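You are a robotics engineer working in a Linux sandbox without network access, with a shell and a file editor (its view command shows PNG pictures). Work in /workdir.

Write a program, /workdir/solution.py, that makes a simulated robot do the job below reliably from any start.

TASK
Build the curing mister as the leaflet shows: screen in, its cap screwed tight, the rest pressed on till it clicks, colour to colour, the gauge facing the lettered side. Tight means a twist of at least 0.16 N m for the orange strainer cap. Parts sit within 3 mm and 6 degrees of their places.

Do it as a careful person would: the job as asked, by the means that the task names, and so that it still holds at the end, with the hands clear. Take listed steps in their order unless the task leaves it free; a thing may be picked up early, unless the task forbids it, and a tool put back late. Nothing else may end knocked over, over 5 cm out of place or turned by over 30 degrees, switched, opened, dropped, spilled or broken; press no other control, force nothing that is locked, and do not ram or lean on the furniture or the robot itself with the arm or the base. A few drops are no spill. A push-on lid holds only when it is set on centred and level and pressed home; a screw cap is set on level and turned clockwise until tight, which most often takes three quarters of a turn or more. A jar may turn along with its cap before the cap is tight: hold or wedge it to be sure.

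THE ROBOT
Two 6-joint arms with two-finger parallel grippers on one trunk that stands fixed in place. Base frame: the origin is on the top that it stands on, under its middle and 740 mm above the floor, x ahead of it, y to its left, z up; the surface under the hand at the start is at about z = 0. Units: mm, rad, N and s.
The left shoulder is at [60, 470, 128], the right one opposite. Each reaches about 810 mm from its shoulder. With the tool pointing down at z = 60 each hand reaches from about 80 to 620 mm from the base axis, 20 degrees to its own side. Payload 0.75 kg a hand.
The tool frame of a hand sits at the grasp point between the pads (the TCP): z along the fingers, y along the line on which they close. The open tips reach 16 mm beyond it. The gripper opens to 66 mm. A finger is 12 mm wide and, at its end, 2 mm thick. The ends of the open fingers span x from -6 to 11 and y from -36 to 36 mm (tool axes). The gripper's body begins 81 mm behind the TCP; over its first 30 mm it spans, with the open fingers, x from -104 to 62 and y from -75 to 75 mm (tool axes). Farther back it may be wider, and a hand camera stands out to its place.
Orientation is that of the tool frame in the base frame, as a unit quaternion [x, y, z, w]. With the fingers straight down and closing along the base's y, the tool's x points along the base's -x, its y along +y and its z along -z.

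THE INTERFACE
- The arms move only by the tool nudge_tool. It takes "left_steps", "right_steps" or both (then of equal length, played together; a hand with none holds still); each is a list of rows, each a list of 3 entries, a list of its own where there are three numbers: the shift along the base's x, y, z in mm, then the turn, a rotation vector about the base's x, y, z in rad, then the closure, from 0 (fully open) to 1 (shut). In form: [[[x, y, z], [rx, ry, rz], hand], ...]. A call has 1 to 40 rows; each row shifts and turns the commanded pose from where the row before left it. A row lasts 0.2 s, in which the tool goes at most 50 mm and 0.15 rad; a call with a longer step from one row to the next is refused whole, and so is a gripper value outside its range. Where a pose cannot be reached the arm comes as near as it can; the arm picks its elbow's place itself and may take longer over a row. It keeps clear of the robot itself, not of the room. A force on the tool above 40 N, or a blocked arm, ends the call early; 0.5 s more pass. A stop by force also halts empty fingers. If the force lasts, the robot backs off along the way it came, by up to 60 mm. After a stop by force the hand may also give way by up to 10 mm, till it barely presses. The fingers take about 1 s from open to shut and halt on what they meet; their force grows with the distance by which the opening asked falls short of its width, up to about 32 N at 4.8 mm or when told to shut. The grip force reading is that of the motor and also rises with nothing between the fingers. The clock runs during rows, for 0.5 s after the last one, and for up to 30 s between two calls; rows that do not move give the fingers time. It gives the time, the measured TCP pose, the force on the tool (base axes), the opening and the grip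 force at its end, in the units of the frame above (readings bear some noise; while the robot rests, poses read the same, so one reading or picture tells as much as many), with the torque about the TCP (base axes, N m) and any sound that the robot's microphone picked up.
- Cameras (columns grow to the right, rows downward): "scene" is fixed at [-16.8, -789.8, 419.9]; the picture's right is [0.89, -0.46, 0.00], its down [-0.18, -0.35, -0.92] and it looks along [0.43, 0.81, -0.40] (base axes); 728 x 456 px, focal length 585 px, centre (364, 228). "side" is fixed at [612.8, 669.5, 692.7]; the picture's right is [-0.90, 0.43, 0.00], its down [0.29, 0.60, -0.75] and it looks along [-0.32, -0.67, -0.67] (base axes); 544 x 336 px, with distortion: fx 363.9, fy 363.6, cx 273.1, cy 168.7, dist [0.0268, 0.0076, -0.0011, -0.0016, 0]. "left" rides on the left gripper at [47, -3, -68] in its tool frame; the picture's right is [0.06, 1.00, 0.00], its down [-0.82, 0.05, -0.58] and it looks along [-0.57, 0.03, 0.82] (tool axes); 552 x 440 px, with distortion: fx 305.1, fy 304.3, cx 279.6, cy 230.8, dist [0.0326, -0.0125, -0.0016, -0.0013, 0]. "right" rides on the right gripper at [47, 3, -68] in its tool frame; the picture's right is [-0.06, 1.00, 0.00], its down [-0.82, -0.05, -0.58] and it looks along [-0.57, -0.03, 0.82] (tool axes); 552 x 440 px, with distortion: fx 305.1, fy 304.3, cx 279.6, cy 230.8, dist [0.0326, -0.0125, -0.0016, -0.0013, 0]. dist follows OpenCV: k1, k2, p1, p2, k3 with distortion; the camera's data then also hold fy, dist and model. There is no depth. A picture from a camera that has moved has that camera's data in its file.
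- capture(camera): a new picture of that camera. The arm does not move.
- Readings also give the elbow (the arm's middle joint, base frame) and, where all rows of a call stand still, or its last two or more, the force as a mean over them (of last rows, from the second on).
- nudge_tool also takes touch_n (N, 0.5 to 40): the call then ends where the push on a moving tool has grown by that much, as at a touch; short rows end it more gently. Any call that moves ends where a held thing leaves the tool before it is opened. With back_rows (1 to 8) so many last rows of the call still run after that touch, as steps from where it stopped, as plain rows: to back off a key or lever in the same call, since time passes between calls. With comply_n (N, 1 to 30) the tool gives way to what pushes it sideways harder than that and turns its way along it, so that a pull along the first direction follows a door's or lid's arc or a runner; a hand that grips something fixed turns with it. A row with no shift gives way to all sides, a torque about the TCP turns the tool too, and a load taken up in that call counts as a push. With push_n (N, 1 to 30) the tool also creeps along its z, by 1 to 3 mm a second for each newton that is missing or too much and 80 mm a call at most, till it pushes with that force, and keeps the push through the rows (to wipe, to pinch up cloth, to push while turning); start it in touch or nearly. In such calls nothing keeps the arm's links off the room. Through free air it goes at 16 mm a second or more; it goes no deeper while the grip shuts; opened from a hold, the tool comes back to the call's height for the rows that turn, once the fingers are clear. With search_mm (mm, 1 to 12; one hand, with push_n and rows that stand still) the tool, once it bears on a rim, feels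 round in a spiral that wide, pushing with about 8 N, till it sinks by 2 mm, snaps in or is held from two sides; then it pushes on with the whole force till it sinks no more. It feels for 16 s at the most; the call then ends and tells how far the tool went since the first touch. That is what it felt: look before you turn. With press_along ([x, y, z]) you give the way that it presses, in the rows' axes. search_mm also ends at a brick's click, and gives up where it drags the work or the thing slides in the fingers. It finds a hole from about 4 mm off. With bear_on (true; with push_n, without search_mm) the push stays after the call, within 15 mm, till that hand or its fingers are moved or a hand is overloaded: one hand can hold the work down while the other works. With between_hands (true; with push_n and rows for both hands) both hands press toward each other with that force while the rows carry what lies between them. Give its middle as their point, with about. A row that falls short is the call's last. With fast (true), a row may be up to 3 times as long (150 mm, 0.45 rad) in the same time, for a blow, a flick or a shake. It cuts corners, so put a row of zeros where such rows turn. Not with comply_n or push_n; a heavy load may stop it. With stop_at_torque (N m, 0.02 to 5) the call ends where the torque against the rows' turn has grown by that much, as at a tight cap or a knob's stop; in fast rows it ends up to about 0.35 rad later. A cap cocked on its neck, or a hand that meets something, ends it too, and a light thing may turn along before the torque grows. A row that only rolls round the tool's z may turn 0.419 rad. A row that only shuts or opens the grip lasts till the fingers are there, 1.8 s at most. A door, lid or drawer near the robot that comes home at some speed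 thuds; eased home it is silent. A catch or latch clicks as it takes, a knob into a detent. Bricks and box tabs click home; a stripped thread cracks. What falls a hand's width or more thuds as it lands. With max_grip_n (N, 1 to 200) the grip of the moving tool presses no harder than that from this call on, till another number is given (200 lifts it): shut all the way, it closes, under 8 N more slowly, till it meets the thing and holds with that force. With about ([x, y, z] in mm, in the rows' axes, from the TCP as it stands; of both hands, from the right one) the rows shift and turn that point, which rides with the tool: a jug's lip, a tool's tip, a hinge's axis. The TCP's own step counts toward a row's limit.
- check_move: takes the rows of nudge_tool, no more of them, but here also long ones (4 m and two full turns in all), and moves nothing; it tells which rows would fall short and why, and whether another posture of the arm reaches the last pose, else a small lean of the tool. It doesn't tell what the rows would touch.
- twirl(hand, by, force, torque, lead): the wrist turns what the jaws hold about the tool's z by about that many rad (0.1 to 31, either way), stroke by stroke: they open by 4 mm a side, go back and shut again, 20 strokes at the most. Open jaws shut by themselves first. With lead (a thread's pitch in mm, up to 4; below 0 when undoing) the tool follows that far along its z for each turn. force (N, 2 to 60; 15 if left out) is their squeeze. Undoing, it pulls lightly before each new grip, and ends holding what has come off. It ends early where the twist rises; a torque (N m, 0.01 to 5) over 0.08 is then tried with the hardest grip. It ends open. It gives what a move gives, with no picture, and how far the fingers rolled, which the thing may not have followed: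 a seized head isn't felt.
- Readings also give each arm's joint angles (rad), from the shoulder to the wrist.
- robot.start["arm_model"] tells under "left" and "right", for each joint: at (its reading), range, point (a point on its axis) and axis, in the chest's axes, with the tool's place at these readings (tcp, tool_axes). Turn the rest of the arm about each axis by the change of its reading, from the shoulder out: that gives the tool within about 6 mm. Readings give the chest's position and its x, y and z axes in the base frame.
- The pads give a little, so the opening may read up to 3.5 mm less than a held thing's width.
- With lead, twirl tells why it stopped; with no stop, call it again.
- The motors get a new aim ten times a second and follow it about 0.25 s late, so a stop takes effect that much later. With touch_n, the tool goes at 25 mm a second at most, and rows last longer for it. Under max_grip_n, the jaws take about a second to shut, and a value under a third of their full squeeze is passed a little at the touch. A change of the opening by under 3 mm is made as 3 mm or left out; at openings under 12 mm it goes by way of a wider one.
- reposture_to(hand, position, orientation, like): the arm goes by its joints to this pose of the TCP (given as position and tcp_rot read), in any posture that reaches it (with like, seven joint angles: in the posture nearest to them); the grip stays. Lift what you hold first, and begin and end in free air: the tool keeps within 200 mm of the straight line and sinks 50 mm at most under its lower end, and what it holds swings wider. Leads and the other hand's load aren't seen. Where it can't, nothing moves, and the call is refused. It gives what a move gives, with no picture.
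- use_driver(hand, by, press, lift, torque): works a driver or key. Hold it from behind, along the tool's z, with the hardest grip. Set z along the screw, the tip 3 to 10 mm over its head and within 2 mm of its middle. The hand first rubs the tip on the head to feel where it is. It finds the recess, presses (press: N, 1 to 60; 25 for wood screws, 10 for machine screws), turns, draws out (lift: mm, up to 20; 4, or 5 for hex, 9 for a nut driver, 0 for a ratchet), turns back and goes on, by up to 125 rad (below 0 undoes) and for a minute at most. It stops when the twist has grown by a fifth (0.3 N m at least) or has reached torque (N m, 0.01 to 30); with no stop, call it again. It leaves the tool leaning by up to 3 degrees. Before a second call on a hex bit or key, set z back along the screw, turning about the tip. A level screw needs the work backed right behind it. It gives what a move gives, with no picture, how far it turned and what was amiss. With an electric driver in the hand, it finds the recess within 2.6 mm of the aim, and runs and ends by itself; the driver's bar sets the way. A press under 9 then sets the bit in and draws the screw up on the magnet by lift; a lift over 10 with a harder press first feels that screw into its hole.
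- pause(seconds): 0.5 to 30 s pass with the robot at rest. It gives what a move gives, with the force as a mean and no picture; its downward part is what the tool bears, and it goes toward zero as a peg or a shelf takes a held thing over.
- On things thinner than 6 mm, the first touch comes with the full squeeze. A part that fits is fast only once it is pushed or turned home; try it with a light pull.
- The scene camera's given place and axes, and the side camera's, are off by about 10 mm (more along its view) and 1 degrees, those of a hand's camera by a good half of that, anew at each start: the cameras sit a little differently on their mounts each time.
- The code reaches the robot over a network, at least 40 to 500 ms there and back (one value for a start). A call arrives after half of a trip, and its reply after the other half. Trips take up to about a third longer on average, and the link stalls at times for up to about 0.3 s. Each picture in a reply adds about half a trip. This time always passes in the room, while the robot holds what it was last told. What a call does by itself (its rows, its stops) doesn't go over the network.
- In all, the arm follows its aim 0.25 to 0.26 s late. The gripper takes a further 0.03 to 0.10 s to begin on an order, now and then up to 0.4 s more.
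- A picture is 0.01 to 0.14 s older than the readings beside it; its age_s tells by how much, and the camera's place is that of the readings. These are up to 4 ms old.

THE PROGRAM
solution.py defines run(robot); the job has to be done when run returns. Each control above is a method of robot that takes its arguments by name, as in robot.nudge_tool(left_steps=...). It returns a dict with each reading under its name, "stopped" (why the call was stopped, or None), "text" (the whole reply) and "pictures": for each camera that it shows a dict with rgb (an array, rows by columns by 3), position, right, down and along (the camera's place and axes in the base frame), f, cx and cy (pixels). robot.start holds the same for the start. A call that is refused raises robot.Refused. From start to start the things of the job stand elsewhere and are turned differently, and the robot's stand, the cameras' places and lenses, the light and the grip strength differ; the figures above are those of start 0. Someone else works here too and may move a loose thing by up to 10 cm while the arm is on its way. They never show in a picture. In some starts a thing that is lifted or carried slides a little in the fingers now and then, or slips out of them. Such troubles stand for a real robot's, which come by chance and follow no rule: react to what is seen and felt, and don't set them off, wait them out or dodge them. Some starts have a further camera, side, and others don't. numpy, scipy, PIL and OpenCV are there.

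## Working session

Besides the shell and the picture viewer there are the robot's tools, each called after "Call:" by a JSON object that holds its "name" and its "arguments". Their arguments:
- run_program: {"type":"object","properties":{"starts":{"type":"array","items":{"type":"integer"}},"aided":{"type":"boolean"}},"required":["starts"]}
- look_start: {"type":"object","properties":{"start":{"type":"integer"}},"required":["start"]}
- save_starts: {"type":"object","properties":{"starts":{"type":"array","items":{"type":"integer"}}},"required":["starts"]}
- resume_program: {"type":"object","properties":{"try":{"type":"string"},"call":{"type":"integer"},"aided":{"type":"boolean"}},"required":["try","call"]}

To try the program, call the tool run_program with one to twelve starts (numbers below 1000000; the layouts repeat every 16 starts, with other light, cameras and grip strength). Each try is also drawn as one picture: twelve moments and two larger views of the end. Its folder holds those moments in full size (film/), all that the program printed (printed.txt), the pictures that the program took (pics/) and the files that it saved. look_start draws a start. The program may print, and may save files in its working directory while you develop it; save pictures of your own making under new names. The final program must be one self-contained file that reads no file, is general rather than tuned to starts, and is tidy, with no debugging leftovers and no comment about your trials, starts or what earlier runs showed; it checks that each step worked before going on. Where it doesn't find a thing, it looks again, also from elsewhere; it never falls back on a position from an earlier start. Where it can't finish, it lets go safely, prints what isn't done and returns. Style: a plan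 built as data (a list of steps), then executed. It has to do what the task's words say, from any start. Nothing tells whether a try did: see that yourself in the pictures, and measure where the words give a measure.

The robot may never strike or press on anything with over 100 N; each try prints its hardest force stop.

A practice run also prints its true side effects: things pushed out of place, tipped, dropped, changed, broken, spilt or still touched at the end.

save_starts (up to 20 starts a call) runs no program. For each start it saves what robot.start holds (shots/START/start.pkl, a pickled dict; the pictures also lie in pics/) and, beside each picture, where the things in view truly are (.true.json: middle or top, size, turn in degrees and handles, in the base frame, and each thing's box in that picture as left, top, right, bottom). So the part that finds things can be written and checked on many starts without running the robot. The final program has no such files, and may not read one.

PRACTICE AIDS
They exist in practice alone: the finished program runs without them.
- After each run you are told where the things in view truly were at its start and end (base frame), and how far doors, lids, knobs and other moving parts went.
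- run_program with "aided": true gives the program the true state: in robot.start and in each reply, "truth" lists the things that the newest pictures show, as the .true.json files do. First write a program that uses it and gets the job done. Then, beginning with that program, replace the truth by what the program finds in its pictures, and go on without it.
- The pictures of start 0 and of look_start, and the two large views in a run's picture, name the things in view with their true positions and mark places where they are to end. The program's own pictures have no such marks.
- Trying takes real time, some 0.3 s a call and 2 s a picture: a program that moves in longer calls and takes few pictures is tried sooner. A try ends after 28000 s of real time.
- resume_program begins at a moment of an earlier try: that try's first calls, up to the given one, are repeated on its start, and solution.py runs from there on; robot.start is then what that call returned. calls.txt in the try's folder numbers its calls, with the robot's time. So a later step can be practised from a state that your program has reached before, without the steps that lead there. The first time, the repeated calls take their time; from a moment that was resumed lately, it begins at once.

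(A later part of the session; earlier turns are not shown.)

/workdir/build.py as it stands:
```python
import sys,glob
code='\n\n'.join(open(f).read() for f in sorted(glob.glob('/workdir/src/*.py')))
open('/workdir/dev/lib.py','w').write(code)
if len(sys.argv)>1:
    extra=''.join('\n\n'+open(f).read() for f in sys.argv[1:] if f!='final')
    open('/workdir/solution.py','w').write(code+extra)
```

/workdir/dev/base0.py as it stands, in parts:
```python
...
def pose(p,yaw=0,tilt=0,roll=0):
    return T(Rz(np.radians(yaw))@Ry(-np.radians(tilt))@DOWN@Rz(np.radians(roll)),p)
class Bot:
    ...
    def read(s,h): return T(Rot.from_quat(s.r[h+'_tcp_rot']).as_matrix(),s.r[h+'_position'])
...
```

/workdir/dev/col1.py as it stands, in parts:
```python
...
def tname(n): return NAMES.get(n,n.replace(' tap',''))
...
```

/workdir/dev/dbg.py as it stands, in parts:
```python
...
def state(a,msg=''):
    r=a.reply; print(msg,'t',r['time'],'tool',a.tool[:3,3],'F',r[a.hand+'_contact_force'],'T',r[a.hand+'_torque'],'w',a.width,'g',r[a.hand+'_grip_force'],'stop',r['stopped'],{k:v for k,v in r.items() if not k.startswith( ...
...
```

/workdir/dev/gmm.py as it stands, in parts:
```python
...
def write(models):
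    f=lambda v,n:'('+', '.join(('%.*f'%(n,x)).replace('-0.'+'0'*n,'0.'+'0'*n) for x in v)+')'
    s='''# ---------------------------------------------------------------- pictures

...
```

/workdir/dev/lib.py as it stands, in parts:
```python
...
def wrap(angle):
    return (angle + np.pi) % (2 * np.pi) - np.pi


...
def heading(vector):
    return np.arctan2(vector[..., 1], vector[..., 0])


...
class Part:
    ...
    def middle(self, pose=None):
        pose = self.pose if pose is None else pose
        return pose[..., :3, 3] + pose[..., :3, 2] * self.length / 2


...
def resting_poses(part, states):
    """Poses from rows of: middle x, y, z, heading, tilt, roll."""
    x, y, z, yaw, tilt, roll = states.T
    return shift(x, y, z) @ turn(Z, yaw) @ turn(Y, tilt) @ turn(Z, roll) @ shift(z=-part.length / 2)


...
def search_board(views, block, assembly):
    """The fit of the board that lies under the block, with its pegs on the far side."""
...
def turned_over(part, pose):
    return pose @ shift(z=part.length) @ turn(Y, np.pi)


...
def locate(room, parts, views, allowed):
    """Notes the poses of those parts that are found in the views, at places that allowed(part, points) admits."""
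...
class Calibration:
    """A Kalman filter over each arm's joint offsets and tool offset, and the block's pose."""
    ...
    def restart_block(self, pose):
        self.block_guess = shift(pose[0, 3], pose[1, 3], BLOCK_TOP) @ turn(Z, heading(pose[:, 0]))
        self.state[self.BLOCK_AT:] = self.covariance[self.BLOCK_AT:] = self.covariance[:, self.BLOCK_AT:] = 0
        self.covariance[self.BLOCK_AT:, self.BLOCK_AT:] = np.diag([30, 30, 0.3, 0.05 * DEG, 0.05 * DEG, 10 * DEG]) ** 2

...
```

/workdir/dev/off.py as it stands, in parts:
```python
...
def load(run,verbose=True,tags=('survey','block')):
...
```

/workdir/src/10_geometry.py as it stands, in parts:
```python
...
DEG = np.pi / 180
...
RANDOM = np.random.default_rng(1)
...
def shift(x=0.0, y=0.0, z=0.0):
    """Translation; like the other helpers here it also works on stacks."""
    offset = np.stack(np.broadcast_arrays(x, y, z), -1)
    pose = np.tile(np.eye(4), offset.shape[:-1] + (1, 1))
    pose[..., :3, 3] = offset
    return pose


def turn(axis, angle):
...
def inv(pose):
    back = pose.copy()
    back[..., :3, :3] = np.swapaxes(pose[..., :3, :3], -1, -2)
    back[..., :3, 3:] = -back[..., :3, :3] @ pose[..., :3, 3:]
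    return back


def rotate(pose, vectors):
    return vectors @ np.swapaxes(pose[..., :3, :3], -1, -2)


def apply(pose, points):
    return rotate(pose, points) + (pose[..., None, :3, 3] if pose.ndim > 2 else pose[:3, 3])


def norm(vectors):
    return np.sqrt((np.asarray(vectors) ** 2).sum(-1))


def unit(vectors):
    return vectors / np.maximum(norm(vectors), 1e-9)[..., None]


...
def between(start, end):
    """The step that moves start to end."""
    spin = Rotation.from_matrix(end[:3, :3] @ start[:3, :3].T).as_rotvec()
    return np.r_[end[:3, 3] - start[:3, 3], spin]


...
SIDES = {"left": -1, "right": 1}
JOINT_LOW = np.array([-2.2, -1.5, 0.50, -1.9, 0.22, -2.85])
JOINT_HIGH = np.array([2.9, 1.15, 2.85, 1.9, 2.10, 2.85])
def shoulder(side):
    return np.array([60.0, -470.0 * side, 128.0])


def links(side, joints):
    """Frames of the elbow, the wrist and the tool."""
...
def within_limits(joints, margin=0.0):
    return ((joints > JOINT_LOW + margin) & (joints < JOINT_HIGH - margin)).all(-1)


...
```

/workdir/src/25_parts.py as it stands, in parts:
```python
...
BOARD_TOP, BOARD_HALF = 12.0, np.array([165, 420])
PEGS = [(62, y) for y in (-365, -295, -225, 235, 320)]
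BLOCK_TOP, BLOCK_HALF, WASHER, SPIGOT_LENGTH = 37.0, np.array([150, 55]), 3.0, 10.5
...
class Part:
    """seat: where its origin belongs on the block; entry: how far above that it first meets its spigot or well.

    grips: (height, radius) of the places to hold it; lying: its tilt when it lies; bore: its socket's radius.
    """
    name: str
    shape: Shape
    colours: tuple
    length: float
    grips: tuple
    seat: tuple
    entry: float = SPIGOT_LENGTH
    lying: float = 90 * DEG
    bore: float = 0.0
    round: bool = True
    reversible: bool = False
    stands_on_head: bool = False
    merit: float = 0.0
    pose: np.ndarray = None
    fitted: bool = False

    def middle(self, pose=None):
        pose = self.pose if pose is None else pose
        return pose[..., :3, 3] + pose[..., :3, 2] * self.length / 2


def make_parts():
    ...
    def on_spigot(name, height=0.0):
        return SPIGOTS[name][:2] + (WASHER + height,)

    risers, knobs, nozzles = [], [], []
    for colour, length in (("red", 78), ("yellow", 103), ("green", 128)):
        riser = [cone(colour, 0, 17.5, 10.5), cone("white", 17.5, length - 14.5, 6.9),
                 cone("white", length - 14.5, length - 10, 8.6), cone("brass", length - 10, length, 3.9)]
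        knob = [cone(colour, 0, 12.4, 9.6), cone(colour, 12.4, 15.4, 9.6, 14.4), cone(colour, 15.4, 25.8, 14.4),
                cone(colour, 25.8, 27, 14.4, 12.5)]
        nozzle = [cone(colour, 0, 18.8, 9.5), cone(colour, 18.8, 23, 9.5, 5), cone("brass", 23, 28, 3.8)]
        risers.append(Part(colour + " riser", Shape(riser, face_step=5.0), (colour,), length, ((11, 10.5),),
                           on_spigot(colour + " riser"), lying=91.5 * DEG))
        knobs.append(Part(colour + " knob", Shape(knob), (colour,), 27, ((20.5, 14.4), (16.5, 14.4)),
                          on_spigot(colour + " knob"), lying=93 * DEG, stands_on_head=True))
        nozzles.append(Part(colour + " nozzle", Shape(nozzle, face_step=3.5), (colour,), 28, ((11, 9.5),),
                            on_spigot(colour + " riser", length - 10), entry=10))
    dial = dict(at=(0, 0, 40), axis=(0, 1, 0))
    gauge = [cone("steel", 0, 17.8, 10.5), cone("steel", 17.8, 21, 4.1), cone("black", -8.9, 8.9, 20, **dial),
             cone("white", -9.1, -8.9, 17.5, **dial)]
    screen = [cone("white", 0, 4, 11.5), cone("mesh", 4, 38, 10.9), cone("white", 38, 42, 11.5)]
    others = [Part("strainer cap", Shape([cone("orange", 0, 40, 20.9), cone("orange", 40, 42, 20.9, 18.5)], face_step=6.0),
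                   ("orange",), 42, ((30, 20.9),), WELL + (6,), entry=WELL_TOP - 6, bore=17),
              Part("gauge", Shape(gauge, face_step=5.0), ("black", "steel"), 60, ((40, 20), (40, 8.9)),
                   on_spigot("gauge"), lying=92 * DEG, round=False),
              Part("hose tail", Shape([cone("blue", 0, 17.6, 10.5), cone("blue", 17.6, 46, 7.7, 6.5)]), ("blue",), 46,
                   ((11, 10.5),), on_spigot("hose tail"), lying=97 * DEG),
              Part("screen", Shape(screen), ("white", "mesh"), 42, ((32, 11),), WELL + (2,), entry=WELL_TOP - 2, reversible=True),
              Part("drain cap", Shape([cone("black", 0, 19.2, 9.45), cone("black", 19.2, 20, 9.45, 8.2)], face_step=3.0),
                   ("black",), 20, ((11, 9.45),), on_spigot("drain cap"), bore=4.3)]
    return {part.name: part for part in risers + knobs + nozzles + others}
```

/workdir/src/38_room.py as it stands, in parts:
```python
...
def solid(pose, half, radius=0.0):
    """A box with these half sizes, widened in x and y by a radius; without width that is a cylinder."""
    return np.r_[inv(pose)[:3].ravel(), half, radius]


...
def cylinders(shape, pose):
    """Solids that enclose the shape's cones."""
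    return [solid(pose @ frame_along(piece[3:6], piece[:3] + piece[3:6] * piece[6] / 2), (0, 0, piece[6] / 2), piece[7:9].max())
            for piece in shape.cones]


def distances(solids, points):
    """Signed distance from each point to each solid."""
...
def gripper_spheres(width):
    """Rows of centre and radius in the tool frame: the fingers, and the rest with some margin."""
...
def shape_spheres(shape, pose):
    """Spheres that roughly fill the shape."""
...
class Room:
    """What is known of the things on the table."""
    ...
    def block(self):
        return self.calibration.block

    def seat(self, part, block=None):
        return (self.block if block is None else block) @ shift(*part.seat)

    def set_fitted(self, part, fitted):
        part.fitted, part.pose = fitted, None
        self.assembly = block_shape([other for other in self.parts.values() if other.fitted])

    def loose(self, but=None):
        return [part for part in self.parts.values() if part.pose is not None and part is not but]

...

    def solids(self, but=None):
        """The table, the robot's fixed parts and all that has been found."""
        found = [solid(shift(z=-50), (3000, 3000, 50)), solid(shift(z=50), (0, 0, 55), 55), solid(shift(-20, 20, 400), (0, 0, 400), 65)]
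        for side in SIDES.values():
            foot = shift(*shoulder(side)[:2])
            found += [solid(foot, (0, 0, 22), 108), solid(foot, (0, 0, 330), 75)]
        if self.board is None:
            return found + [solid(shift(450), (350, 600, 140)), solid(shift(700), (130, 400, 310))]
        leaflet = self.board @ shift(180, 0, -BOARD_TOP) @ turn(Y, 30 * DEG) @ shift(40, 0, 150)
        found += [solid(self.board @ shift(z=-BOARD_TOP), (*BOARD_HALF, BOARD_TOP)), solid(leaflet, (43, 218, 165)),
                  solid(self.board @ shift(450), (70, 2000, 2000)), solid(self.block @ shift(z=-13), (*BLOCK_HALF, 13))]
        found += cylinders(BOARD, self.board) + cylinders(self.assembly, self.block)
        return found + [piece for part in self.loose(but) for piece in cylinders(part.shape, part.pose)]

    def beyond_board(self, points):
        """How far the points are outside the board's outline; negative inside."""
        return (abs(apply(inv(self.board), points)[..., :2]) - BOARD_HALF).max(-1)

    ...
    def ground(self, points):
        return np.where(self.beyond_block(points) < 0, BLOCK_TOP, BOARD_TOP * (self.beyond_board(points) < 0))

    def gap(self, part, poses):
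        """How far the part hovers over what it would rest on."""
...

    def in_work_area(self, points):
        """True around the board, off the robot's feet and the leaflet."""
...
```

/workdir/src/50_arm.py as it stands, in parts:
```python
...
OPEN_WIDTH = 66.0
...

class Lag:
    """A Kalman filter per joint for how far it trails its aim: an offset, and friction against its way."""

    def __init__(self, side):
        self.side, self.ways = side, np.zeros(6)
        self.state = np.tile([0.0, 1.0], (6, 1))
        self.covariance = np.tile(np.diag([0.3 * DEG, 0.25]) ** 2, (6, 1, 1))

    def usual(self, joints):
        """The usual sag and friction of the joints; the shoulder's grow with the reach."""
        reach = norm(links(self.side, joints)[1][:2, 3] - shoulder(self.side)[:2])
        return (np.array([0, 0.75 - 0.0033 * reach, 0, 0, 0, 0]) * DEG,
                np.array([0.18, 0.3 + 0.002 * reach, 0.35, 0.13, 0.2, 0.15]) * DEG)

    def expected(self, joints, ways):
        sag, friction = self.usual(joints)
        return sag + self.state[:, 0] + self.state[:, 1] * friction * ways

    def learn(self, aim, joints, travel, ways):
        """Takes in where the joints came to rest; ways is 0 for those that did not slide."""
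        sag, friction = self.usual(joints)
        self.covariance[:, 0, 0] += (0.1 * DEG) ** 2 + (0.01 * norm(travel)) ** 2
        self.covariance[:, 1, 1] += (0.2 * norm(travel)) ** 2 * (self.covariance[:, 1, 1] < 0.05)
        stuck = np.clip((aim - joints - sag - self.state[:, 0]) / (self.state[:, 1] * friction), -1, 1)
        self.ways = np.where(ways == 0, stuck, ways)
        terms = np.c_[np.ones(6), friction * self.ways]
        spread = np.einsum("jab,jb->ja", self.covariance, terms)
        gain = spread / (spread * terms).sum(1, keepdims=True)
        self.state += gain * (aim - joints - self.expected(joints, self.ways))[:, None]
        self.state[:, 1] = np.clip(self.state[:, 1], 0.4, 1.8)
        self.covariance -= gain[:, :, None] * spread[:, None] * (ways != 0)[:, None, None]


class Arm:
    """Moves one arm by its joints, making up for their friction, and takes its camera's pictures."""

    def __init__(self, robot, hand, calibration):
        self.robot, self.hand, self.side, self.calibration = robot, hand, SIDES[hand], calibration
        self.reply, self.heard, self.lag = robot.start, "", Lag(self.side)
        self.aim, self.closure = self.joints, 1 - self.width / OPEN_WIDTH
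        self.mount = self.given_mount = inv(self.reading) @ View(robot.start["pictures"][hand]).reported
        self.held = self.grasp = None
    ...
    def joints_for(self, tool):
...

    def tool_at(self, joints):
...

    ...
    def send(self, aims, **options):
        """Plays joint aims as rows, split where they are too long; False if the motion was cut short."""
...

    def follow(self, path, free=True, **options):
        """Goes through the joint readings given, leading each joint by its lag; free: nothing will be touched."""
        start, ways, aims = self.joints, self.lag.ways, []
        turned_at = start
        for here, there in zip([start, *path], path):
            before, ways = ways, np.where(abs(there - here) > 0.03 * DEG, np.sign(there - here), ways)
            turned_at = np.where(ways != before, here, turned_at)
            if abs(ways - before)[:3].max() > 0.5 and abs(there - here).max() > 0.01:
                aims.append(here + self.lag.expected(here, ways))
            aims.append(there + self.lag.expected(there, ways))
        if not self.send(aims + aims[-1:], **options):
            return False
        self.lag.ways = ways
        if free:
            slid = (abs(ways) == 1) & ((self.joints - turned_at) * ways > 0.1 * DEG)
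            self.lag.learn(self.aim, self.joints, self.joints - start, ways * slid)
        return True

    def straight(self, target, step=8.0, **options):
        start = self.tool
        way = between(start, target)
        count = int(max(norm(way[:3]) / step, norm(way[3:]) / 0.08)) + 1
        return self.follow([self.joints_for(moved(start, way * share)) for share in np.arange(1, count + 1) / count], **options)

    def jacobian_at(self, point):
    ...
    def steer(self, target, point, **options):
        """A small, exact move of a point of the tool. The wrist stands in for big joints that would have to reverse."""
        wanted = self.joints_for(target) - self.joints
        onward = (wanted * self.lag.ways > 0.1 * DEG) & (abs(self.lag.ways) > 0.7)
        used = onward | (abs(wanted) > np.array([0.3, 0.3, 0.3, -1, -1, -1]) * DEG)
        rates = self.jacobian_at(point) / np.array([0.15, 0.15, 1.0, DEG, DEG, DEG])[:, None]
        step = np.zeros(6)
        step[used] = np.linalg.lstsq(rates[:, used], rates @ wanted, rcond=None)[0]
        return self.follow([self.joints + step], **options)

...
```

```bash
cd /workdir
python3 - <<'E'
import re
def sub(f,a,b):
    s=open(f).read(); assert a in s,(f,a); open(f,'w').write(s.replace(a,b))
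sub('src/10_geometry.py','[-2.2, -1.5, 0.50,','[-2.2, -1.5, 0.65,')
f='src/25_parts.py'
sub(f,'grips: (height, radius) of the places to hold it;','grips: (height, radius, spin) of the places to hold it;')
sub(f,'length, ((11, 10.5),),\n                           on_spigot(colour + " riser")','length, ((11, 10.5, 0),),\n                           on_spigot(colour + " riser")')
sub(f,'((20.5, 14.4), (16.5, 14.4))','((20.5, 14.4, 0),)')
sub(f,'((11, 9.5),)','((11, 9.5, 0),)'); sub(f,'((30, 20.9),)','((30, 20.9, 0),)')
sub(f,'((40, 20), (40, 8.9))','((40, 20, 90), (40, 20, -90), (40, 8.9, 0), (40, 8.9, 180))')
sub(f,'((11, 10.5),), on_spigot("hose','((11, 10.5, 0),), on_spigot("hose'); sub(f,'((32, 11),)','((33, 11, 0),)'); sub(f,'((11, 9.45),)','((12, 9.45, 0),)')
sub(f,'    merit: float = 0.0\n','    confirmed: bool = False\n')
f='src/50_arm.py'
s=open(f).read()
i=s.index('class Lag:'); j=s.index('class Arm:')
s=s[:i]+'''class Lag:
    """A Kalman filter per joint for how far it trails its aim: an offset, and friction against its way."""

    def __init__(self, side):
        self.side, self.ways = side, np.zeros(6)
        self.state = np.tile([0.0, 1.0], (6, 1))
        self.covariance = np.tile(np.diag([0.3 * DEG, 0.15]) ** 2, (6, 1, 1))

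    def usual(self, joints):
        """The usual sag and friction of the joints; the shoulder's grow with the reach."""
        reach = norm(links(self.side, joints)[1][:2, 3] - shoulder(self.side)[:2])
        return (np.array([0, 0.6 - 0.004 * reach, 0, 0, -0.2, 0]) * DEG,
                np.array([0.15, 0.25 + 0.0019 * reach, 0.3, 0.1, 0.15, 0.1]) * DEG)

    def expected(self, joints, ways):
        sag, friction = self.usual(joints)
        return sag + self.state[:, 0] + self.state[:, 1] * friction * ways

    def learn(self, aim, joints, travel, slid):
        """Takes in where the joints that slid came to rest."""
        self.covariance[:, 0, 0] += (0.05 * DEG) ** 2 + (0.006 * norm(travel)) ** 2
        self.covariance[:, 1, 1] += (0.1 * norm(travel)) ** 2 * (self.covariance[:, 1, 1] < 0.02)
        surprise = aim - joints - self.expected(joints, self.ways)
        terms = np.c_[np.ones(6), self.usual(joints)[1] * self.ways] * (slid | (surprise * self.ways > 0))[:, None]
        spread = np.einsum("jab,jb->ja", self.covariance, terms)
        gain = spread / ((spread * terms).sum(1, keepdims=True) + (0.15 * DEG) ** 2)
        self.state += gain * surprise[:, None]
        self.covariance -= gain[:, :, None] * spread[:, None]


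'''+s[j:]
i=s.index('    def follow('); j=s.index('    def straight(')
s=s[:i]+'''    def follow(self, path, free=True, **options):
        """Goes through the joint readings given, leading each joint by its lag; free: nothing will be touched."""
        start, ways, aims = self.joints, self.lag.ways, []
        turned_at, idle = start, (abs(np.array(path) - start) < 0.03 * DEG).all(0)
        for here, there in zip([start, *path], path):
            before, ways = ways, np.where(abs(there - here) > 0.03 * DEG, np.sign(there - here), ways)
            turned_at = np.where(ways != before, here, turned_at)
            if (ways != before)[:3].any() and abs(there - here).max() > 0.01:
                aims.append(here + self.lag.expected(here, ways))
            aims.append(there + self.lag.expected(there, ways))
        if not self.send(np.where(idle, self.aim, aims + aims[-1:]), **options):
            return False
        self.lag.ways = ways
        if free:
            self.lag.learn(self.aim, self.joints, self.joints - start, (self.joints - turned_at) * ways > 0.15 * DEG)
        return True

    def relax(self):
        """Takes the aim back to where the arm is, so that it no longer presses."""
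        self.lag.ways = np.zeros(6)
        for _ in range(2):
            self.send([self.joints + self.lag.expected(self.joints, 0)] * 2)

'''+s[j:]
s=s.replace("onward = (wanted * self.lag.ways > 0.1 * DEG) & (abs(self.lag.ways) > 0.7)\n        used = onward | (abs(wanted) > np.array([0.3, 0.3, 0.3, -1, -1, -1]) * DEG)","used = (wanted * self.lag.ways > 0.12 * DEG) | (abs(wanted) > np.array([0.3, 0.35, 0.4, -1, -1, -1]) * DEG)")
open(f,'w').write(s)

f='src/38_room.py'
s=open(f).read()
i=s.index('    def solids('); j=s.index('    def beyond_board(')
s=s[:i]+'''    def floors(self):
        board = [] if self.board is None else [solid(self.board @ shift(z=-BOARD_TOP), (*BOARD_HALF, BOARD_TOP))]
        return [solid(shift(z=-50), (3000, 3000, 50))] + board

    def things(self, but=None):
        """The robot's fixed parts and all that has been found, with room for what has not."""
        found = [solid(shift(z=50), (0, 0, 55), 55), solid(shift(-20, 20, 400), (0, 0, 400), 65)]
        for side in SIDES.values():
            foot = shift(*shoulder(side)[:2])
            found += [solid(foot, (0, 0, 22), 108), solid(foot, (0, 0, 330), 75)]
        if self.board is None:
            return found + [solid(shift(450), (350, 600, 140)), solid(shift(700), (130, 400, 310))]
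        leaflet = self.board @ shift(180, 0, -BOARD_TOP) @ turn(Y, 30 * DEG) @ shift(40, 0, 150)
        found += [solid(leaflet, (43, 218, 165)), solid(self.board @ shift(450), (70, 2000, 2000)),
                  solid(self.block @ shift(z=-13), (*BLOCK_HALF, 13))]
        unseen = [part.length for part in self.parts.values() if part.pose is None and not (part.fitted or part.held)]
        found += [solid(self.board @ shift(*peg), (0, 0, max(unseen + [12])), 5 + 6 * bool(unseen)) for peg in PEGS]
        return found + cylinders(self.assembly, self.block) + [
            piece for part in self.loose(but) for piece in cylinders(part.shape, part.pose)]

'''+s[j:]
open(f,'w').write(s)
sub('src/25_parts.py','    fitted: bool = False\n','    held: bool = False\n    fitted: bool = False\n')
E
cat > src/60_planning.py <<'E'
# ---------------------------------------------------------------- planning

PAD = np.array([2.5, 0, 11])
LEANS = np.array([0, 12, 24, 34, 44, 54, 64, 126, 140]) * DEG
BACK_OFF, LIFT, FINGER_PLAY = 38.0, 32.0, 7.0
RELAY_COST, NEVER = 3.0, 1e6


class Setback(Exception):
    """Something did not go as planned."""


@dataclass
class Leg:
    """One pick and place: the tool's pose in the part's frame, and where the part goes (None: to its seat)."""
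    arm: Arm
    grip: np.ndarray
    radius: float
    spot: np.ndarray
    cost: float


def opening(radius):
    return min(OPEN_WIDTH, 2 * (radius + FINGER_PLAY))


def grips_of(part):
    """Rows of radius and lean, and the tool's poses in the part's frame; leaning forward puts the camera below."""
    rows, tools = [], []
    for height, radius, spin in part.grips:
        body = gripper_spheres(2 * radius)[1]
        for lean in np.unique(np.r_[LEANS, -LEANS]):
            tool = shift(z=height) @ turn(Z, spin * DEG) @ turn(Y, np.pi - lean) @ shift(*-PAD)
            if clearance(cylinders(part.shape, inv(tool)), body[None, :, :3], body[:, 3])[0] > 2:
                rows.append((radius, lean))
                tools.append(tool)
    return np.array(rows), np.array(tools)


def spun(part, poses, count=24):
    """Each pose, or stack of poses, turned about the part's axis in all ways that make no difference."""
    if not part.round:
        return poses[..., None, :, :]
    level = np.arctan2(poses[..., 2, 1], poses[..., 2, 0]) * (abs(poses[..., 2, 2]) < 0.8)
    return poses[..., None, :, :] @ turn(Z, level[..., None] + np.arange(count) * 2 * np.pi / count)


def posture_cost(joints):
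    """Grows as the elbow nears its stretch and the wrist its ends."""
    near_end = np.maximum(0.15 - np.minimum(joints - JOINT_LOW, JOINT_HIGH - joints), 0) / 0.15
    cost = (np.maximum(0.95 - joints[..., 2], 0) / 0.2) ** 2 + (near_end[..., 3:] ** 2).sum(-1) + 0.1 * joints[..., 3] ** 2
    return np.where(within_limits(joints), cost, NEVER)


class Planner:
    """Chooses paths, viewpoints and grips that keep clear of the room."""

    def __init__(self, room, arms):
        self.room, self.arms = room, arms

    def clearance(self, arm, joints, width, but=None, enough=20.0, loaded=False):
        """Distance of hand and forearm from all things; the fingertips may come close to the floor."""
        spheres = np.vstack(gripper_spheres(width) + ((shape_spheres(arm.held.shape, arm.grasp),) if loaded else ()))
        elbow, wrist, _ = links(arm.side, joints)
        forearm = np.linspace(elbow[:, :3, 3], wrist[:, :3, 3], 6, axis=1)[:, 2:]
        centres = np.concatenate([apply(arm.tool_at(joints), spheres[:, :3]), forearm], 1)
        radii = np.r_[spheres[:, 3], [42] * 4]
        return np.minimum(clearance(self.room.floors(), centres, radii, enough) + 3.5,
                          clearance(self.room.things(but), centres, radii, enough))

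    def path(self, arm, goal, width):
        """Joint readings that lead to the goal's, closer together where there is little room."""
        def line(start, end):
            count = int(max(norm(between(arm.tool_at(start), arm.tool_at(end))[:3]) / 14, abs(end - start).max() / 0.05)) + 2
            joints = np.linspace(start, end, count)
            return joints, self.clearance(arm, joints, width, enough=60.0, loaded=arm.held is not None)

        def slack(joints, room):
            tools = arm.tool_at(joints)[:, :3, 3]
            needs = [spare - 2 + 0.2 * norm(tools - arm.tool_at(end)[:3, 3]) for end, spare in zip(ends, spares)]
            return (room - np.minimum(np.minimum(*needs), 28)).min()

        def ways_out(end):
            tool = arm.tool_at(end)
            found = [arm.joints_for(shift(z=up) @ tool @ shift(z=-back))
                     for up, back in ((50, 0), (0, 60), (50, 50), (110, 0), (30, 130), (110, 70), (180, 40))]
            found += [end + [0, -up, fold, 0, 0, 0] for up, fold in ((0.15, 0.1), (0.35, 0.25), (0.6, 0.5))]
            return [end] + [joints for joints in found if within_limits(joints, -0.03)]

        ends = arm.joints, goal
        spares = [min(line(end, end)[1][0], 15) for end in ends]
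        routes = [np.array([ends[0], first, second, goal]) for first in ways_out(ends[0]) for second in ways_out(goal)]
        routes.sort(key=lambda route: norm(np.diff(route, axis=0) * [2, 2, 1.5, 0.5, 0.7, 0.3]).sum())
        lines, best = {}, (-np.inf, None)
        for route in routes:
            pieces = []
            for index in (0, 2, 1):
                key = route[index:index + 2].tobytes()
                if key not in lines:
                    joints, room = line(*route[index:index + 2])
                    lines[key] = slack(joints, room), joints, room
                pieces.insert(index, lines[key])
                if lines[key][0] <= best[0]:
                    break
            else:
                best = min(piece[0] for piece in pieces), pieces
            if best[0] >= 0:
                break
        if best[0] < -12:
            raise Setback("no clear way")
        path = []
        for _, joints, room in best[1]:
            lengths = norm(np.diff(arm.tool_at(joints)[:, :3, 3], axis=0)) / np.clip(0.7 * room[1:], 8, 40)
            rows = np.r_[0, np.cumsum(np.maximum(lengths, abs(np.diff(joints, axis=0)).max(1) / 0.12))]
            shares = np.interp(np.linspace(0, rows[-1], int(rows[-1] + 1.99))[1:], rows, np.linspace(0, 1, len(rows)))
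            path += [joints[0] + (joints[-1] - joints[0]) * share for share in shares]
        return path or [goal]

    def viewpoint(self, arm, target, distance, elevation, earlier=(), but=None):
        """Joint readings from which the camera sees the target, from another side than in the earlier views."""
        count = 4000
        rise, away = np.minimum(elevation + RANDOM.normal(0, 12, count), 88), distance * RANDOM.uniform(0.95, 1.9, count) ** 1.3
        bearing, roll = RANDOM.uniform(-np.pi, np.pi, (2, count))
        cameras = (shift(*target) @ turn(Z, bearing) @ turn(Y, (90 + rise) * DEG) @ turn(Z, roll)
                   @ turn(X, -8 * DEG) @ shift(z=0.0))
        ways = rotate(cameras, np.array([[0, -np.sin(8 * DEG), np.cos(8 * DEG)]]))[:, 0]
        cameras[:, :3, 3] -= ways * away[:, None]
        joints = arm.joints_for(cameras @ inv(arm.mount))
        costs = (posture_cost(joints) + 0.7 * norm((joints - arm.joints) * [1, 1, 1, 0.7, 0.7, 0.6])
                 + ((rise - elevation) / 14) ** 2 + 5 * (away / distance - 1))
        for view in earlier:
            costs += 3 * np.exp(-(norm(ways - unit(target - view.camera[:3, 3])) / 0.6) ** 2)
        best = np.argsort(costs)[:250]
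        room = self.clearance(arm, joints[best], OPEN_WIDTH, enough=30.0, loaded=arm.held is not None)
        sight = target - ways[best, None] * np.linspace(30, distance, 16)[:, None]
        hidden = clearance(self.room.things(but), sight, np.zeros(16), 12.0) < 12
        costs = costs[best] + 3 * hidden + (30 - room) / 5 + NEVER * (room < 18)
        if costs.min() >= NEVER:
            raise Setback("no place to look from")
        return joints[best[costs.argmin()]]

    def grip_costs(self, arm, part, tools, radius, rise):
        """Cost of holding the part with each tool pose, coming in along the fingers and rising with it."""
        flat, costs = tools.reshape(-1, 4, 4), np.full(tools[..., 0, 0].size, NEVER)
        rows = np.nonzero((flat[:, 2, 2] < -0.35) & (abs(flat[:, 2, 1]) < 0.25))[0]
        costs[rows], least = 0, np.full(len(costs), 15.0)
        for up, back, width in ((0, 0, opening(radius)), (0, BACK_OFF, opening(radius)), (rise, 0, 2 * radius)):
            joints = arm.joints_for(shift(z=up) @ flat[rows] @ shift(z=-back))
            costs[rows] = np.maximum(costs[rows], posture_cost(joints))
            joints, rows = joints[costs[rows] < NEVER], rows[costs[rows] < NEVER]
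            if len(rows):
                least[rows] = np.minimum(least[rows], self.clearance(arm, joints, width, part, 15.0))
                rows = rows[least[rows] > 1.5]
        costs += np.where(least > 1.5, (5 / np.maximum(least, 1.5)) ** 2, NEVER) + (flat[:, 2, 1] / 0.15) ** 2
        return costs.reshape(tools.shape[:-2])

    def cost_table(self, part, poses, rise):
        """Costs by pose, arm and grip, and spin, for a stack of spun poses."""
        rows, grips = grips_of(part)
        costs = np.zeros((len(poses), len(self.arms), len(grips), poses.shape[1]))
        for index, arm in enumerate(self.arms):
            for radius in np.unique(rows[:, 0]):
                same = rows[:, 0] == radius
                costs[:, index, same] = self.grip_costs(arm, part, poses[:, None] @ grips[same, None], radius, rise)
        return costs.reshape(len(poses), -1, poses.shape[1])

    def free_spots(self, part, count=36):
        """Places on the table to set the part down, spread out around the block."""
        room, reach = self.room, part.length / 2
        points = np.c_[RANDOM.uniform([100, -350], [520, 400], (1500, 2)), np.zeros(1500)]
        points[:, 2] = room.ground(points)
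        spare = distances(np.array(room.things(part)), points + [0, 0, 10]).min(1) - reach
        points = points[room.in_work_area(points) & (spare > 25) & (abs(room.beyond_board(points)) > reach + 12)]
        spots = []
        for point in sorted(points, key=lambda point: abs(point[1]) + RANDOM.uniform(0, 100)):
            if len(spots) < count and all(norm(point - spot) > 35 + 0.12 * abs(point[1]) for spot in spots):
                spots.append(point)
        return np.array(spots).reshape(-1, 3)

    def placements(self, part):
        """Stacks of spun poses in which the part can be set down, with what each costs."""
        spots = self.free_spots(part)
        places = shift(*spots.T)[:, None] @ turn(Z, np.arange(8) * 45 * DEG + RANDOM.uniform(0, 1, (len(spots), 1)))
        standing = spun(part, places[:, 0], 12) if part.round else places.reshape(-1, 1, 4, 4)
        stacks = [(standing, (part.length / part.grips[0][1] / 6) ** 2)]
        if part.round:
            lying = (places @ turn(Y, part.lying) @ shift(z=-part.length / 2)).reshape(-1, 4, 4)
            stacks.append((spun(part, shift(z=-self.room.gap(part, lying)) @ lying, 2), 0.7))
        return stacks

    def route(self, part):
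        """The first leg of the cheapest way to the seat, by up to two stops on the table."""
        rows, grips = grips_of(part)
        poses = spun(part, np.array([part.pose] + [turned_over(part, part.pose)] * part.reversible))
        picks = self.cost_table(part, poses, LIFT)
        first = picks.min((0, 2))
        last = self.cost_table(part, spun(part, self.room.seat(part)[None]), part.entry + LIFT).min((0, 2))
        last += np.tile((rows[:, 1] / (42 * DEG)) ** 2 * (1 + part.seat[2] / 100) + 0.4 * (rows[:, 1] < 0), len(self.arms))
        onward, stops = last.copy(), [None] * len(last)
        if (first + last).min() > first.min() + last.min() + RELAY_COST or (first + last).min() >= NEVER:
            stacks = self.placements(part)
            tables = [self.cost_table(part, stack, LIFT) for stack, _ in stacks]
            holds, spins = np.vstack([table.min(2) for table in tables]), np.vstack([table.argmin(2) for table in tables])
            places = [(spun_poses, cost) for stack, cost in stacks for spun_poses in stack]
            for _ in range(2):
                by_place = holds + ((holds + onward).min(1) + [cost for _, cost in places] + RELAY_COST)[:, None]
                for grip in np.nonzero(by_place.min(0) < onward)[0]:
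                    place = by_place[:, grip].argmin()
                    onward[grip], stops[grip] = by_place[place, grip], places[place][0][spins[place, grip]]
        best = (first + onward).argmin()
        if first[best] + onward[best] >= NEVER:
            raise Setback("no grip leads to the seat")
        part.pose = poses[np.unravel_index(picks[:, best].argmin(), picks[:, best].shape)]
        return Leg(self.arms[best // len(grips)], grips[best % len(grips)], rows[best % len(grips), 0], stops[best],
                   first[best] + onward[best])
E
sed -i 's/                   @ turn(X, -8 \* DEG) @ shift(z=0.0))/                   @ turn(X, -8 * DEG))/' src/60_planning.py
cat > dev/t_plan.py <<'E'
from off import *
import json
from col1 import tname
ORDER=['screen','strainer cap']+[c+' '+k for k in('riser','nozzle') for c in('red','yellow','green')]+['gauge']+[c+' knob' for c in('red','yellow','green')]+['hose tail','drain cap']
def truth_pose(p,t,rng):
    yaw=t['yaw']*DEG; return resting_poses(p,np.array([[*t['centre'],yaw,t['tilt']*DEG,0 if p.round else np.pi/2]]))[0]
def world(s):
    th={}
    for f in glob.glob(f'/workdir/shots/{s}/pics/*.true.json'):
        for t in json.load(open(f))['things']: th[tname(t['name'])]=t
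    class R: start=pickle.load(open(f'/workdir/shots/{s}/start.pkl','rb'))
    cal=Calibration(); room=Room(cal); arms=[Arm(R,h,cal) for h in SIDES]; b=th['mister block']
    cal.restart_block(shift(*b['centre'])@turn(Z,b['yaw']*DEG)); room.board=shift(*th['mister ware board']['centre'])
    for n,p in room.parts.items():
        p.pose=truth_pose(p,th[n],None)
        if not p.round and p.pose[2,1]<0: p.pose=p.pose@turn(Z,np.pi)
    return room,arms,Planner(room,arms)
if __name__=='__main__':
  for s in map(int,sys.argv[1:] or range(16)):
    room,arms,pl=world(s); out=[]; t0=time.time(); n_legs=0
    for n in ORDER:
        p=room.parts[n]; o=''
        for k in range(4):
            try: leg=pl.route(p)
            except Setback as e: o+='FAIL'; break
            lean=np.arctan2(-leg.grip[2,0],-leg.grip[2,2])/DEG; n_legs+=1
            o+='%s%d'%(leg.arm.hand[0].upper(),round(lean))
            if leg.spot is None: o+='(%.1f)'%leg.cost; break
            o+='^' if leg.spot[2,2]>.9 else '_'; p.pose=leg.spot
        room.set_fitted(p,True); out.append(''.join(w[:1+(i>0)] for i,w in enumerate(n.split()))+':'+o)
    print(s,'%.0fs'%(time.time()-t0),n_legs,' '.join(out),flush=True)
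E
python3 build.py && cd dev && OMP_NUM_THREADS=1 python3 t_plan.py
```

```text
0 8s 16 s:L0(0.6) sca:L24(0.6) rri:R44(2.5) yri:R34(1.8) gri:R34(1.8) rno:R-54(4.4) yno:R-34^L0(0.6) gno:R-44(5.0) g:FAIL rkn:R-34^L0(0.2) ykn:L44(1.9) gkn:R-12^L12(0.4) hta:L-44(2.9) dca:L24(1.3)
1 5s 14 s:L0(0.6) sca:L44(1.4) rri:R126_R-34(2.4) yri:R34(1.8) gri:R34(1.8) rno:R44(3.1) yno:R-34(3.5) gno:R-64(6.6) g:FAIL rkn:R24(0.6) ykn:R12(0.5) gkn:R12(0.4) hta:L-44(3.0) dca:L12(0.9)
2 7s 16 s:L24(1.1) sca:L24(0.8) rri:R126_R-34(2.4) yri:R34(1.8) gri:R34(1.8) rno:R64(5.7) yno:FAIL gno:R-34(3.0) g:L-64^L12(0.6) rkn:R-140_L44(1.6) ykn:L44(2.5) gkn:R34(3.1) hta:L-44(2.9) dca:L12(0.9)
3 7s 16 s:L12(0.7) sca:L34(1.0) rri:R-44(2.8) yri:R34(1.8) gri:R34(1.8) rno:R-44(3.8) yno:R44(3.8) gno:R-34(2.9) g:FAIL rkn:R-12^L0(0.2) ykn:R-44^L12(0.5) gkn:R0^L12(0.4) hta:L-44(3.0) dca:L24(1.3)
4 8s 18 s:R-44(3.0) sca:L34(1.0) rri:R-34(2.7) yri:R54(3.2) gri:R54_L44(2.4) rno:R126_R-34(2.7) yno:R-34(2.9) gno:R54(5.2) g:L-44(3.4) rkn:R34(1.0) ykn:L24(0.7) gkn:R0^L12(0.4) hta:L-44^R12(1.0) dca:R54(4.4)
5 10s 19 s:L0(0.7) sca:L44(1.9) rri:FAIL yri:R54_L44(2.4) gri:R-44_L44(2.3) rno:R64(5.6) yno:R44(4.2) gno:R-126_L-34(3.1) g:L-64^L0(0.2) rkn:R24(0.7) ykn:R44(3.0) gkn:R0^L0(0.8) hta:L64^L12(1.0) dca:L24(1.6)
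6 8s 17 s:L12(1.1) sca:L24(0.6) rri:R-126_R-34(2.4) yri:R34(1.8) gri:R34(1.9) rno:R-34(3.0) yno:R-64(6.4) gno:R126_R-34(3.1) g:L64^R12(0.9) rkn:FAIL ykn:R0(0.9) gkn:R12(0.4) hta:L140_L-34(2.4) dca:L24(1.3)
7 3s 14 s:L0(0.6) sca:L12(0.3) rri:R-34(2.8) yri:R44(2.3) gri:R44(2.6) rno:R44(3.1) yno:R44(3.7) gno:R54(4.9) g:L-54(3.3) rkn:R24(0.6) ykn:L24(0.9) gkn:R34(1.2) hta:L-44(2.8) dca:L0(0.7)
8 5s 14 s:L0(0.6) sca:L34(1.0) rri:FAIL yri:R34(1.8) gri:R34(1.8) rno:R44(3.6) yno:R-34(2.9) gno:R-64(6.9) g:L-54(4.2) rkn:R12(0.5) ykn:R12(0.5) gkn:R12(0.4) hta:L140_L-44(2.8) dca:L12(0.9)
9 7s 18 s:L24(1.1) sca:L44(1.4) rri:R126_R-34(2.4) yri:R-44_L44(2.4) gri:R54_L-44(2.7) rno:R64(5.1) yno:R44(4.0) gno:R-34^L0(0.6) g:L-64(3.9) rkn:R44(1.5) ykn:L44(2.0) gkn:R0^L12(0.4) hta:FAIL dca:L34(3.6)
10 6s 15 s:L0(0.6) sca:L0(0.2) rri:FAIL yri:R34(1.8) gri:R34(1.8) rno:R-34(3.0) yno:R-34(3.1) gno:R-64(6.9) g:L64^L12(0.5) rkn:R12(0.5) ykn:R12(0.5) gkn:R12(0.4) hta:L126_L-34(2.4) dca:L24(1.3)
11 6s 14 s:R-54(3.6) sca:L24(0.8) rri:FAIL yri:R34(1.8) gri:R34(1.9) rno:R44(3.6) yno:R-34(3.2) gno:R-34(3.1) g:L-34^R12(0.5) rkn:R-126_L44(1.7) ykn:R0(1.2) gkn:R24(0.6) hta:L54(3.7) dca:FAIL
12 5s 14 s:L0(0.6) sca:L12(0.3) rri:R64(4.4) yri:R34(1.8) gri:R34(1.8) rno:R54(4.8) yno:R-34(2.9) gno:R-34(3.2) g:FAIL rkn:R34(0.9) ykn:R24(0.6) gkn:R-140_R-34(1.6) hta:L44(2.6) dca:L0(0.7)
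13 4s 13 s:L0(0.6) sca:L24(0.6) rri:FAIL yri:R34(1.8) gri:R34(1.9) rno:R-34(2.9) yno:R-34(3.1) gno:R-126_R-34(3.3) g:FAIL rkn:R12(0.3) ykn:R12(0.5) gkn:R24(0.6) hta:L-44(2.8) dca:L12(0.9)
14 10s 18 s:L12(0.9) sca:L12(0.5) rri:FAIL yri:R54(3.3) gri:R44_L44(2.4) rno:R-54(4.7) yno:R54(5.1) gno:R54^L0(0.6) g:L-64^L0(0.3) rkn:R54(2.6) ykn:L24(0.7) gkn:R-12^L12(0.4) hta:L-140_R54(3.6) dca:L24(1.9)
15 8s 17 s:L34(1.5) sca:L34(1.0) rri:FAIL yri:R34(1.8) gri:R34(1.8) rno:R-34(3.0) yno:R-126_L-34(2.9) gno:R-126_L-34(3.1) g:L-64^R12(0.6) rkn:R-34(1.8) ykn:R-44(2.3) gkn:R-126_L-34(1.7) hta:L-44(2.8) dca:L24(1.3)
```

```bash
cd /workdir && sed -i 's/LEANS = np.array(\[0, 12, 24, 34, 44, 54, 64, 126, 140\])/LEANS = np.array([0, 12, 24, 34, 44, 54, 64, 78, 95, 112, 126, 140])/' src/60_planning.py && python3 build.py && cd dev && cat > t_plan2.py <<'E'
from t_plan import *
for a in sys.argv[1:]:
    s,n=a.split(':'); room,arms,pl=world(int(s)); n=n.replace('_',' ')
    for m in ORDER[:ORDER.index(n)]: room.set_fitted(room.parts[m],True)
    p=room.parts[n]; rows,grips=grips_of(p); print(a,p.middle(),p.pose[:3,2])
    f=pl.cost_table(p,spun(p,p.pose[None]),LIFT).min((0,2)); l=pl.cost_table(p,spun(p,room.seat(p)[None]),p.entry+LIFT).min((0,2))
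    nm=['%s%d/%d'%(h,round(r[1]/DEG),r[0]) for h in 'LR' for r in rows]
    print('  pick',' '.join('%s=%.1f'%(k,c) for k,c in zip(nm,f) if c<NEVER)); print('  seat',' '.join('%s=%.1f'%(k,c) for k,c in zip(nm,l) if c<NEVER))
E
OMP_NUM_THREADS=1 python3 t_plan2.py 0:gauge 3:gauge 12:gauge 13:gauge 5:red_riser 8:red_riser 10:red_riser 11:red_riser 13:red_riser 14:red_riser 15:red_riser 2:yellow_nozzle 6:red_knob 9:hose_tail 11:drain_cap; python3 -c "
import json
print([t for t in json.load(open('/workdir/shots/0/pics/000_scene.true.json'))['things'] if 'gauge' in t['name'] or 'red riser' in t['name']])"
```

```text
0:gauge [386. 285.  22.] [ 0.6  -0.8  -0.02]
  pick 
  seat L34/20=10.1 L44/20=1.0 L54/20=0.5 L64/20=0.5 L-64/20=0.6 L-54/20=0.5 L-44/20=0.5 L-34/20=1.2 L-12/8=2.3 L0/8=0.1 L12/8=0.1 L24/8=1.9 L-12/8=0.1 L0/8=0.1 L12/8=0.3 L24/8=1.2 R-64/20=0.3 R-54/20=1.3 R54/20=1.8 R64/20=0.3
3:gauge [401. 400.  22.] [-0.5  -0.87 -0.02]
  pick 
  seat L34/20=10.1 L44/20=1.0 L54/20=0.6 L64/20=0.9 L-64/20=1.1 L-54/20=0.5 L-44/20=0.5 L-34/20=1.2 L-12/8=2.3 L0/8=0.1 L12/8=0.8 L-12/8=1.0 L0/8=0.1 L12/8=0.3 L24/8=1.2 R-64/20=0.3 R-54/20=0.3 R-44/20=0.5 R-34/20=1.2 R34/20=10.0 R44/20=1.0 R54/20=0.5 R64/20=0.4
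12:gauge [503. 282.  22.] [ 0.42 -0.91 -0.02]
  pick L-126/20=0.9 L-112/20=0.7 L-95/20=0.5 L95/20=0.5 L112/20=0.7 L126/20=0.8 L140/20=0.9
  seat L34/20=10.1 L44/20=1.0 L54/20=0.5 L64/20=0.6 L-64/20=0.6 L-54/20=0.5 L-44/20=0.5 L-34/20=1.2 L0/8=1.4 L12/8=0.1 L24/8=0.1 L34/8=0.2 L44/8=0.2 L54/8=6.4 L-54/8=0.8 L-44/8=0.2 L-34/8=0.2 L-24/8=0.1 L-12/8=0.1 L0/8=1.1
13:gauge [434. 342.  22.] [-1.   -0.02 -0.02]
  pick 
  seat L-64/20=0.3 L-54/20=0.3 L-44/20=0.5 L-34/20=1.2 L34/20=10.1 L44/20=1.0 L54/20=0.5 L64/20=0.4 L-12/8=2.6 L0/8=0.1 L12/8=0.1 L24/8=0.1 L34/8=0.2 L44/8=0.2 L54/8=6.5 L-54/8=0.8 L-44/8=0.3 L-34/8=0.2 L-24/8=0.1 L-12/8=0.1 L0/8=0.1 L12/8=0.4 R34/20=10.0 R44/20=1.0
5:red_riser [ 469. -291.   22.] [-0.78 -0.63 -0.03]
  pick R-95/10=0.4
  seat L-54/10=0.8 L-44/10=0.7 L-34/10=0.7 L-24/10=0.6 L-12/10=0.5 L0/10=0.4 L12/10=0.5 L24/10=0.6 L34/10=0.6 L44/10=0.7 L54/10=0.7 L64/10=0.8 R-54/10=1.7 R-44/10=0.7 R-34/10=0.7 R-24/10=0.8 R24/10=0.7 R34/10=0.6 R44/10=0.7 R54/10=0.7 R64/10=1.8
8:red_riser [ 480. -202.   22.] [-0.19 -0.98 -0.03]
  pick 
  seat L-54/10=0.7 L-44/10=0.7 L-34/10=0.7 L-24/10=0.6 L-12/10=0.5 L0/10=0.4 L12/10=0.5 L24/10=0.6 L34/10=0.6 L44/10=0.7 L54/10=0.7 L64/10=0.7 R-54/10=0.8 R-44/10=0.7 R-34/10=0.7 R-24/10=1.0 R24/10=0.8 R34/10=0.6 R44/10=0.7 R54/10=0.7 R64/10=0.8
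10:red_riser [ 397. -380.   17.] [-0.87 -0.45  0.19]
  pick 
  seat L-54/10=0.8 L-44/10=0.7 L-34/10=0.7 L-24/10=0.6 L24/10=0.6 L34/10=0.6 L44/10=0.7 L54/10=0.7 L64/10=0.7 R-54/10=0.7 R-44/10=0.7 R-34/10=0.7 R-24/10=0.6 R24/10=0.6 R34/10=0.6 R44/10=0.7 R54/10=0.7 R64/10=0.7
11:red_riser [ 499. -365.   20.] [ 0.5  -0.82  0.28]
  pick 
  seat L-54/10=0.8 L-44/10=0.7 L-34/10=0.7 L-24/10=0.6 L-12/10=0.5 L0/10=1.2 L12/10=0.5 L24/10=0.6 L34/10=0.6 L44/10=0.7 L54/10=0.7 L64/10=1.5 R-54/10=0.8 R-44/10=0.7 R-34/10=0.7 R-24/10=0.6 R-12/10=0.5 R0/10=0.4 R12/10=0.5 R24/10=0.6 R34/10=0.6 R44/10=0.7 R54/10=0.7 R64/10=0.8
13:red_riser [ 531. -247.   16.] [0.12 0.98 0.17]
  pick 
  seat L-54/10=0.7 L-44/10=0.7 L-34/10=0.7 L-24/10=0.6 L-12/10=0.5 L0/10=0.6 L12/10=0.5 L24/10=0.6 L34/10=0.6 L44/10=0.7 L54/10=0.7 L64/10=0.7 R-54/10=0.8 R-44/10=0.7 R-34/10=0.7 R-24/10=0.6 R-12/10=1.2 R12/10=1.2 R24/10=0.6 R34/10=0.6 R44/10=0.7 R54/10=0.7 R64/10=2.1
14:red_riser [ 368. -330.   22.] [ 0.05 -1.   -0.03]
  pick 
  seat L-64/10=4.7 L-54/10=0.7 L-44/10=0.7 L-34/10=0.7 L-24/10=0.6 L-12/10=0.5 L0/10=0.4 L12/10=0.5 L24/10=0.6 L34/10=0.6 L44/10=0.7 L54/10=0.7 L64/10=0.6 R-54/10=0.7 R-44/10=0.7 R-34/10=0.7 R-24/10=0.6 R24/10=0.6 R34/10=0.6 R44/10=0.7 R54/10=0.7 R64/10=0.7
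15:red_riser [ 466. -345.   20.] [-0.96 -0.27 -0.09]
  pick R-112/10=0.5 R-95/10=0.4 R-78/10=0.5
  seat L-54/10=0.8 L-44/10=0.7 L-34/10=0.7 L-24/10=0.6 L-12/10=0.8 L12/10=0.8 L24/10=0.6 L34/10=0.6 L44/10=0.7 L54/10=0.7 L64/10=1.3 R-54/10=0.8 R-44/10=0.7 R-34/10=0.7 R-24/10=0.6 R-12/10=0.5 R0/10=0.4 R12/10=0.5 R24/10=0.6 R34/10=0.6 R44/10=0.7 R54/10=0.7 R64/10=0.8
2:yellow_nozzle [ 395. -181.   22.] [ 0.05 -1.    0.  ]
  pick 
  seat L-64/9=0.5 L-54/9=0.4 L-44/9=0.4 L-34/9=0.3 L-24/9=0.3 L-12/9=0.3 L0/9=0.3 L12/9=0.3 L24/9=0.3 L34/9=0.3 L44/9=0.4 L54/9=0.4 L64/9=0.4 R-64/9=0.5 R-54/9=0.4 R-44/9=0.4 R-34/9=0.3 R-24/9=0.3 R-12/9=1.5 R12/9=1.6 R24/9=0.3 R34/9=0.3 R44/9=0.3 R54/9=0.4 R64/9=0.4
6:red_knob [ 169. -265.   14.] [ 0.07  1.   -0.07]
  pick 
  seat L-64/14=0.9 L-54/14=0.2 L-44/14=0.2 L-34/14=0.1 L-24/14=0.1 L-12/14=0.1 L0/14=0.1 L12/14=0.1 L24/14=0.1 L34/14=0.1 L44/14=0.2 L54/14=0.2 L64/14=0.3 R-54/14=0.3 R-44/14=0.4 R-34/14=0.9 R-12/14=0.7 R34/14=1.7 R44/14=0.4 R54/14=0.3
9:hose_tail [414. 397.  22.] [ 0.99  0.05 -0.12]
  pick L-112/10=3.7 L112/10=5.7
  seat L-12/10=1.1 L12/10=1.3 L24/10=1.1 R-54/10=0.8 R-44/10=0.7 R-34/10=0.7 R-24/10=0.6 R-12/10=1.0 R12/10=1.3 R24/10=0.6 R34/10=0.7 R44/10=0.7 R54/10=0.7 R64/10=0.7
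11:drain_cap [169. 345.   9.] [0.21 0.98 0.  ]
  pick 
  seat L-54/9=0.7 L-44/9=0.7 L-34/9=0.6 L-24/9=0.6 L-12/9=0.5 L12/9=0.5 L24/9=0.5 L34/9=0.6 L44/9=0.7 L54/9=0.7 L64/9=0.7 R-34/9=1.0 R-24/9=2.1 R24/9=1.2 R34/9=0.8
[{'name': 'red riser', 'centre': [355.0, -176.0, 22.0], 'size': [21.0, 21.0, 78.0], 'yaw': -179.0, 'tilt': 92, 'foot_top_z': [10.0, 33.0], 'box': [380, 261, 433, 287]}, {'name': 'pressure gauge', 'centre': [386.0, 285.0, 22.0], 'size': [40.0, 21.0, 60.0], 'yaw': -53.0, 'tilt': 91, 'foot_top_z': [11.0, 33.0], 'box': [293, 167, 318, 181]}]
```

```bash
cd /workdir/dev && cat > t_yaw.py <<'E'
from off import *
from col1 import tname
for run in ('008_start0','008_start19','008_start28','008_start30'):
    L,V,cal=load(run,False); truth={tname(x['name']):x for e in L for x in e['truth']}; room=Room(cal)
    room.board=search_board(V,cal.block,room.assembly).pose
    locate(room,list(room.parts.values()),V,lambda p,x:room.in_work_area(x))
    print(run,[(n,round(heading(p.pose[:,2])/DEG),truth[n]['yaw'],round(wrap(heading(p.pose[:,2])-truth[n]['yaw']*DEG)/DEG))+((p.pose[2,1].round(),) if n=='gauge' else ()) for n,p in room.parts.items() if p.pose is not None and abs(p.pose[2,2])<.8])
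E
OMP_NUM_THREADS=1 python3 t_yaw.py
```

```text
008_start0 [('red riser', -179, -179.0, 0), ('red nozzle', 46, 60.0, -14), ('yellow nozzle', -22, -112.0, 90), ('green nozzle', 105, -172.0, -83), ('gauge', -143, -53.0, -90, np.float64(1.0)), ('hose tail', 105, 107.0, -2), ('drain cap', -64, 162.0, 134)]
008_start19 [('red riser', -141, -59.0, -82), ('yellow knob', -38, -130.0, 92), ('red nozzle', -176, 94.0, 90), ('yellow nozzle', 25, 116.0, -91), ('green nozzle', -151, 118.0, 91), ('gauge', 151, -120.0, -89, np.float64(1.0)), ('hose tail', -61, -130.0, 69)]
008_start28 [('red riser', -24, -88.0, 64), ('red nozzle', -47, 43.0, -90), ('yellow nozzle', -139, 134.0, 87), ('green nozzle', -157, 112.0, 91), ('gauge', -154, -65.0, -89, np.float64(1.0)), ('hose tail', 66, 119.0, -53)]
008_start30 [('red riser', -86, -87.0, 1), ('green knob', 17, 126.0, -109), ('red nozzle', 128, 173.0, -45), ('yellow nozzle', -86, -174.0, 88), ('green nozzle', -100, 173.0, 87), ('gauge', 134, -135.0, -91, np.float64(1.0)), ('hose tail', -84, -86.0, 2)]
```

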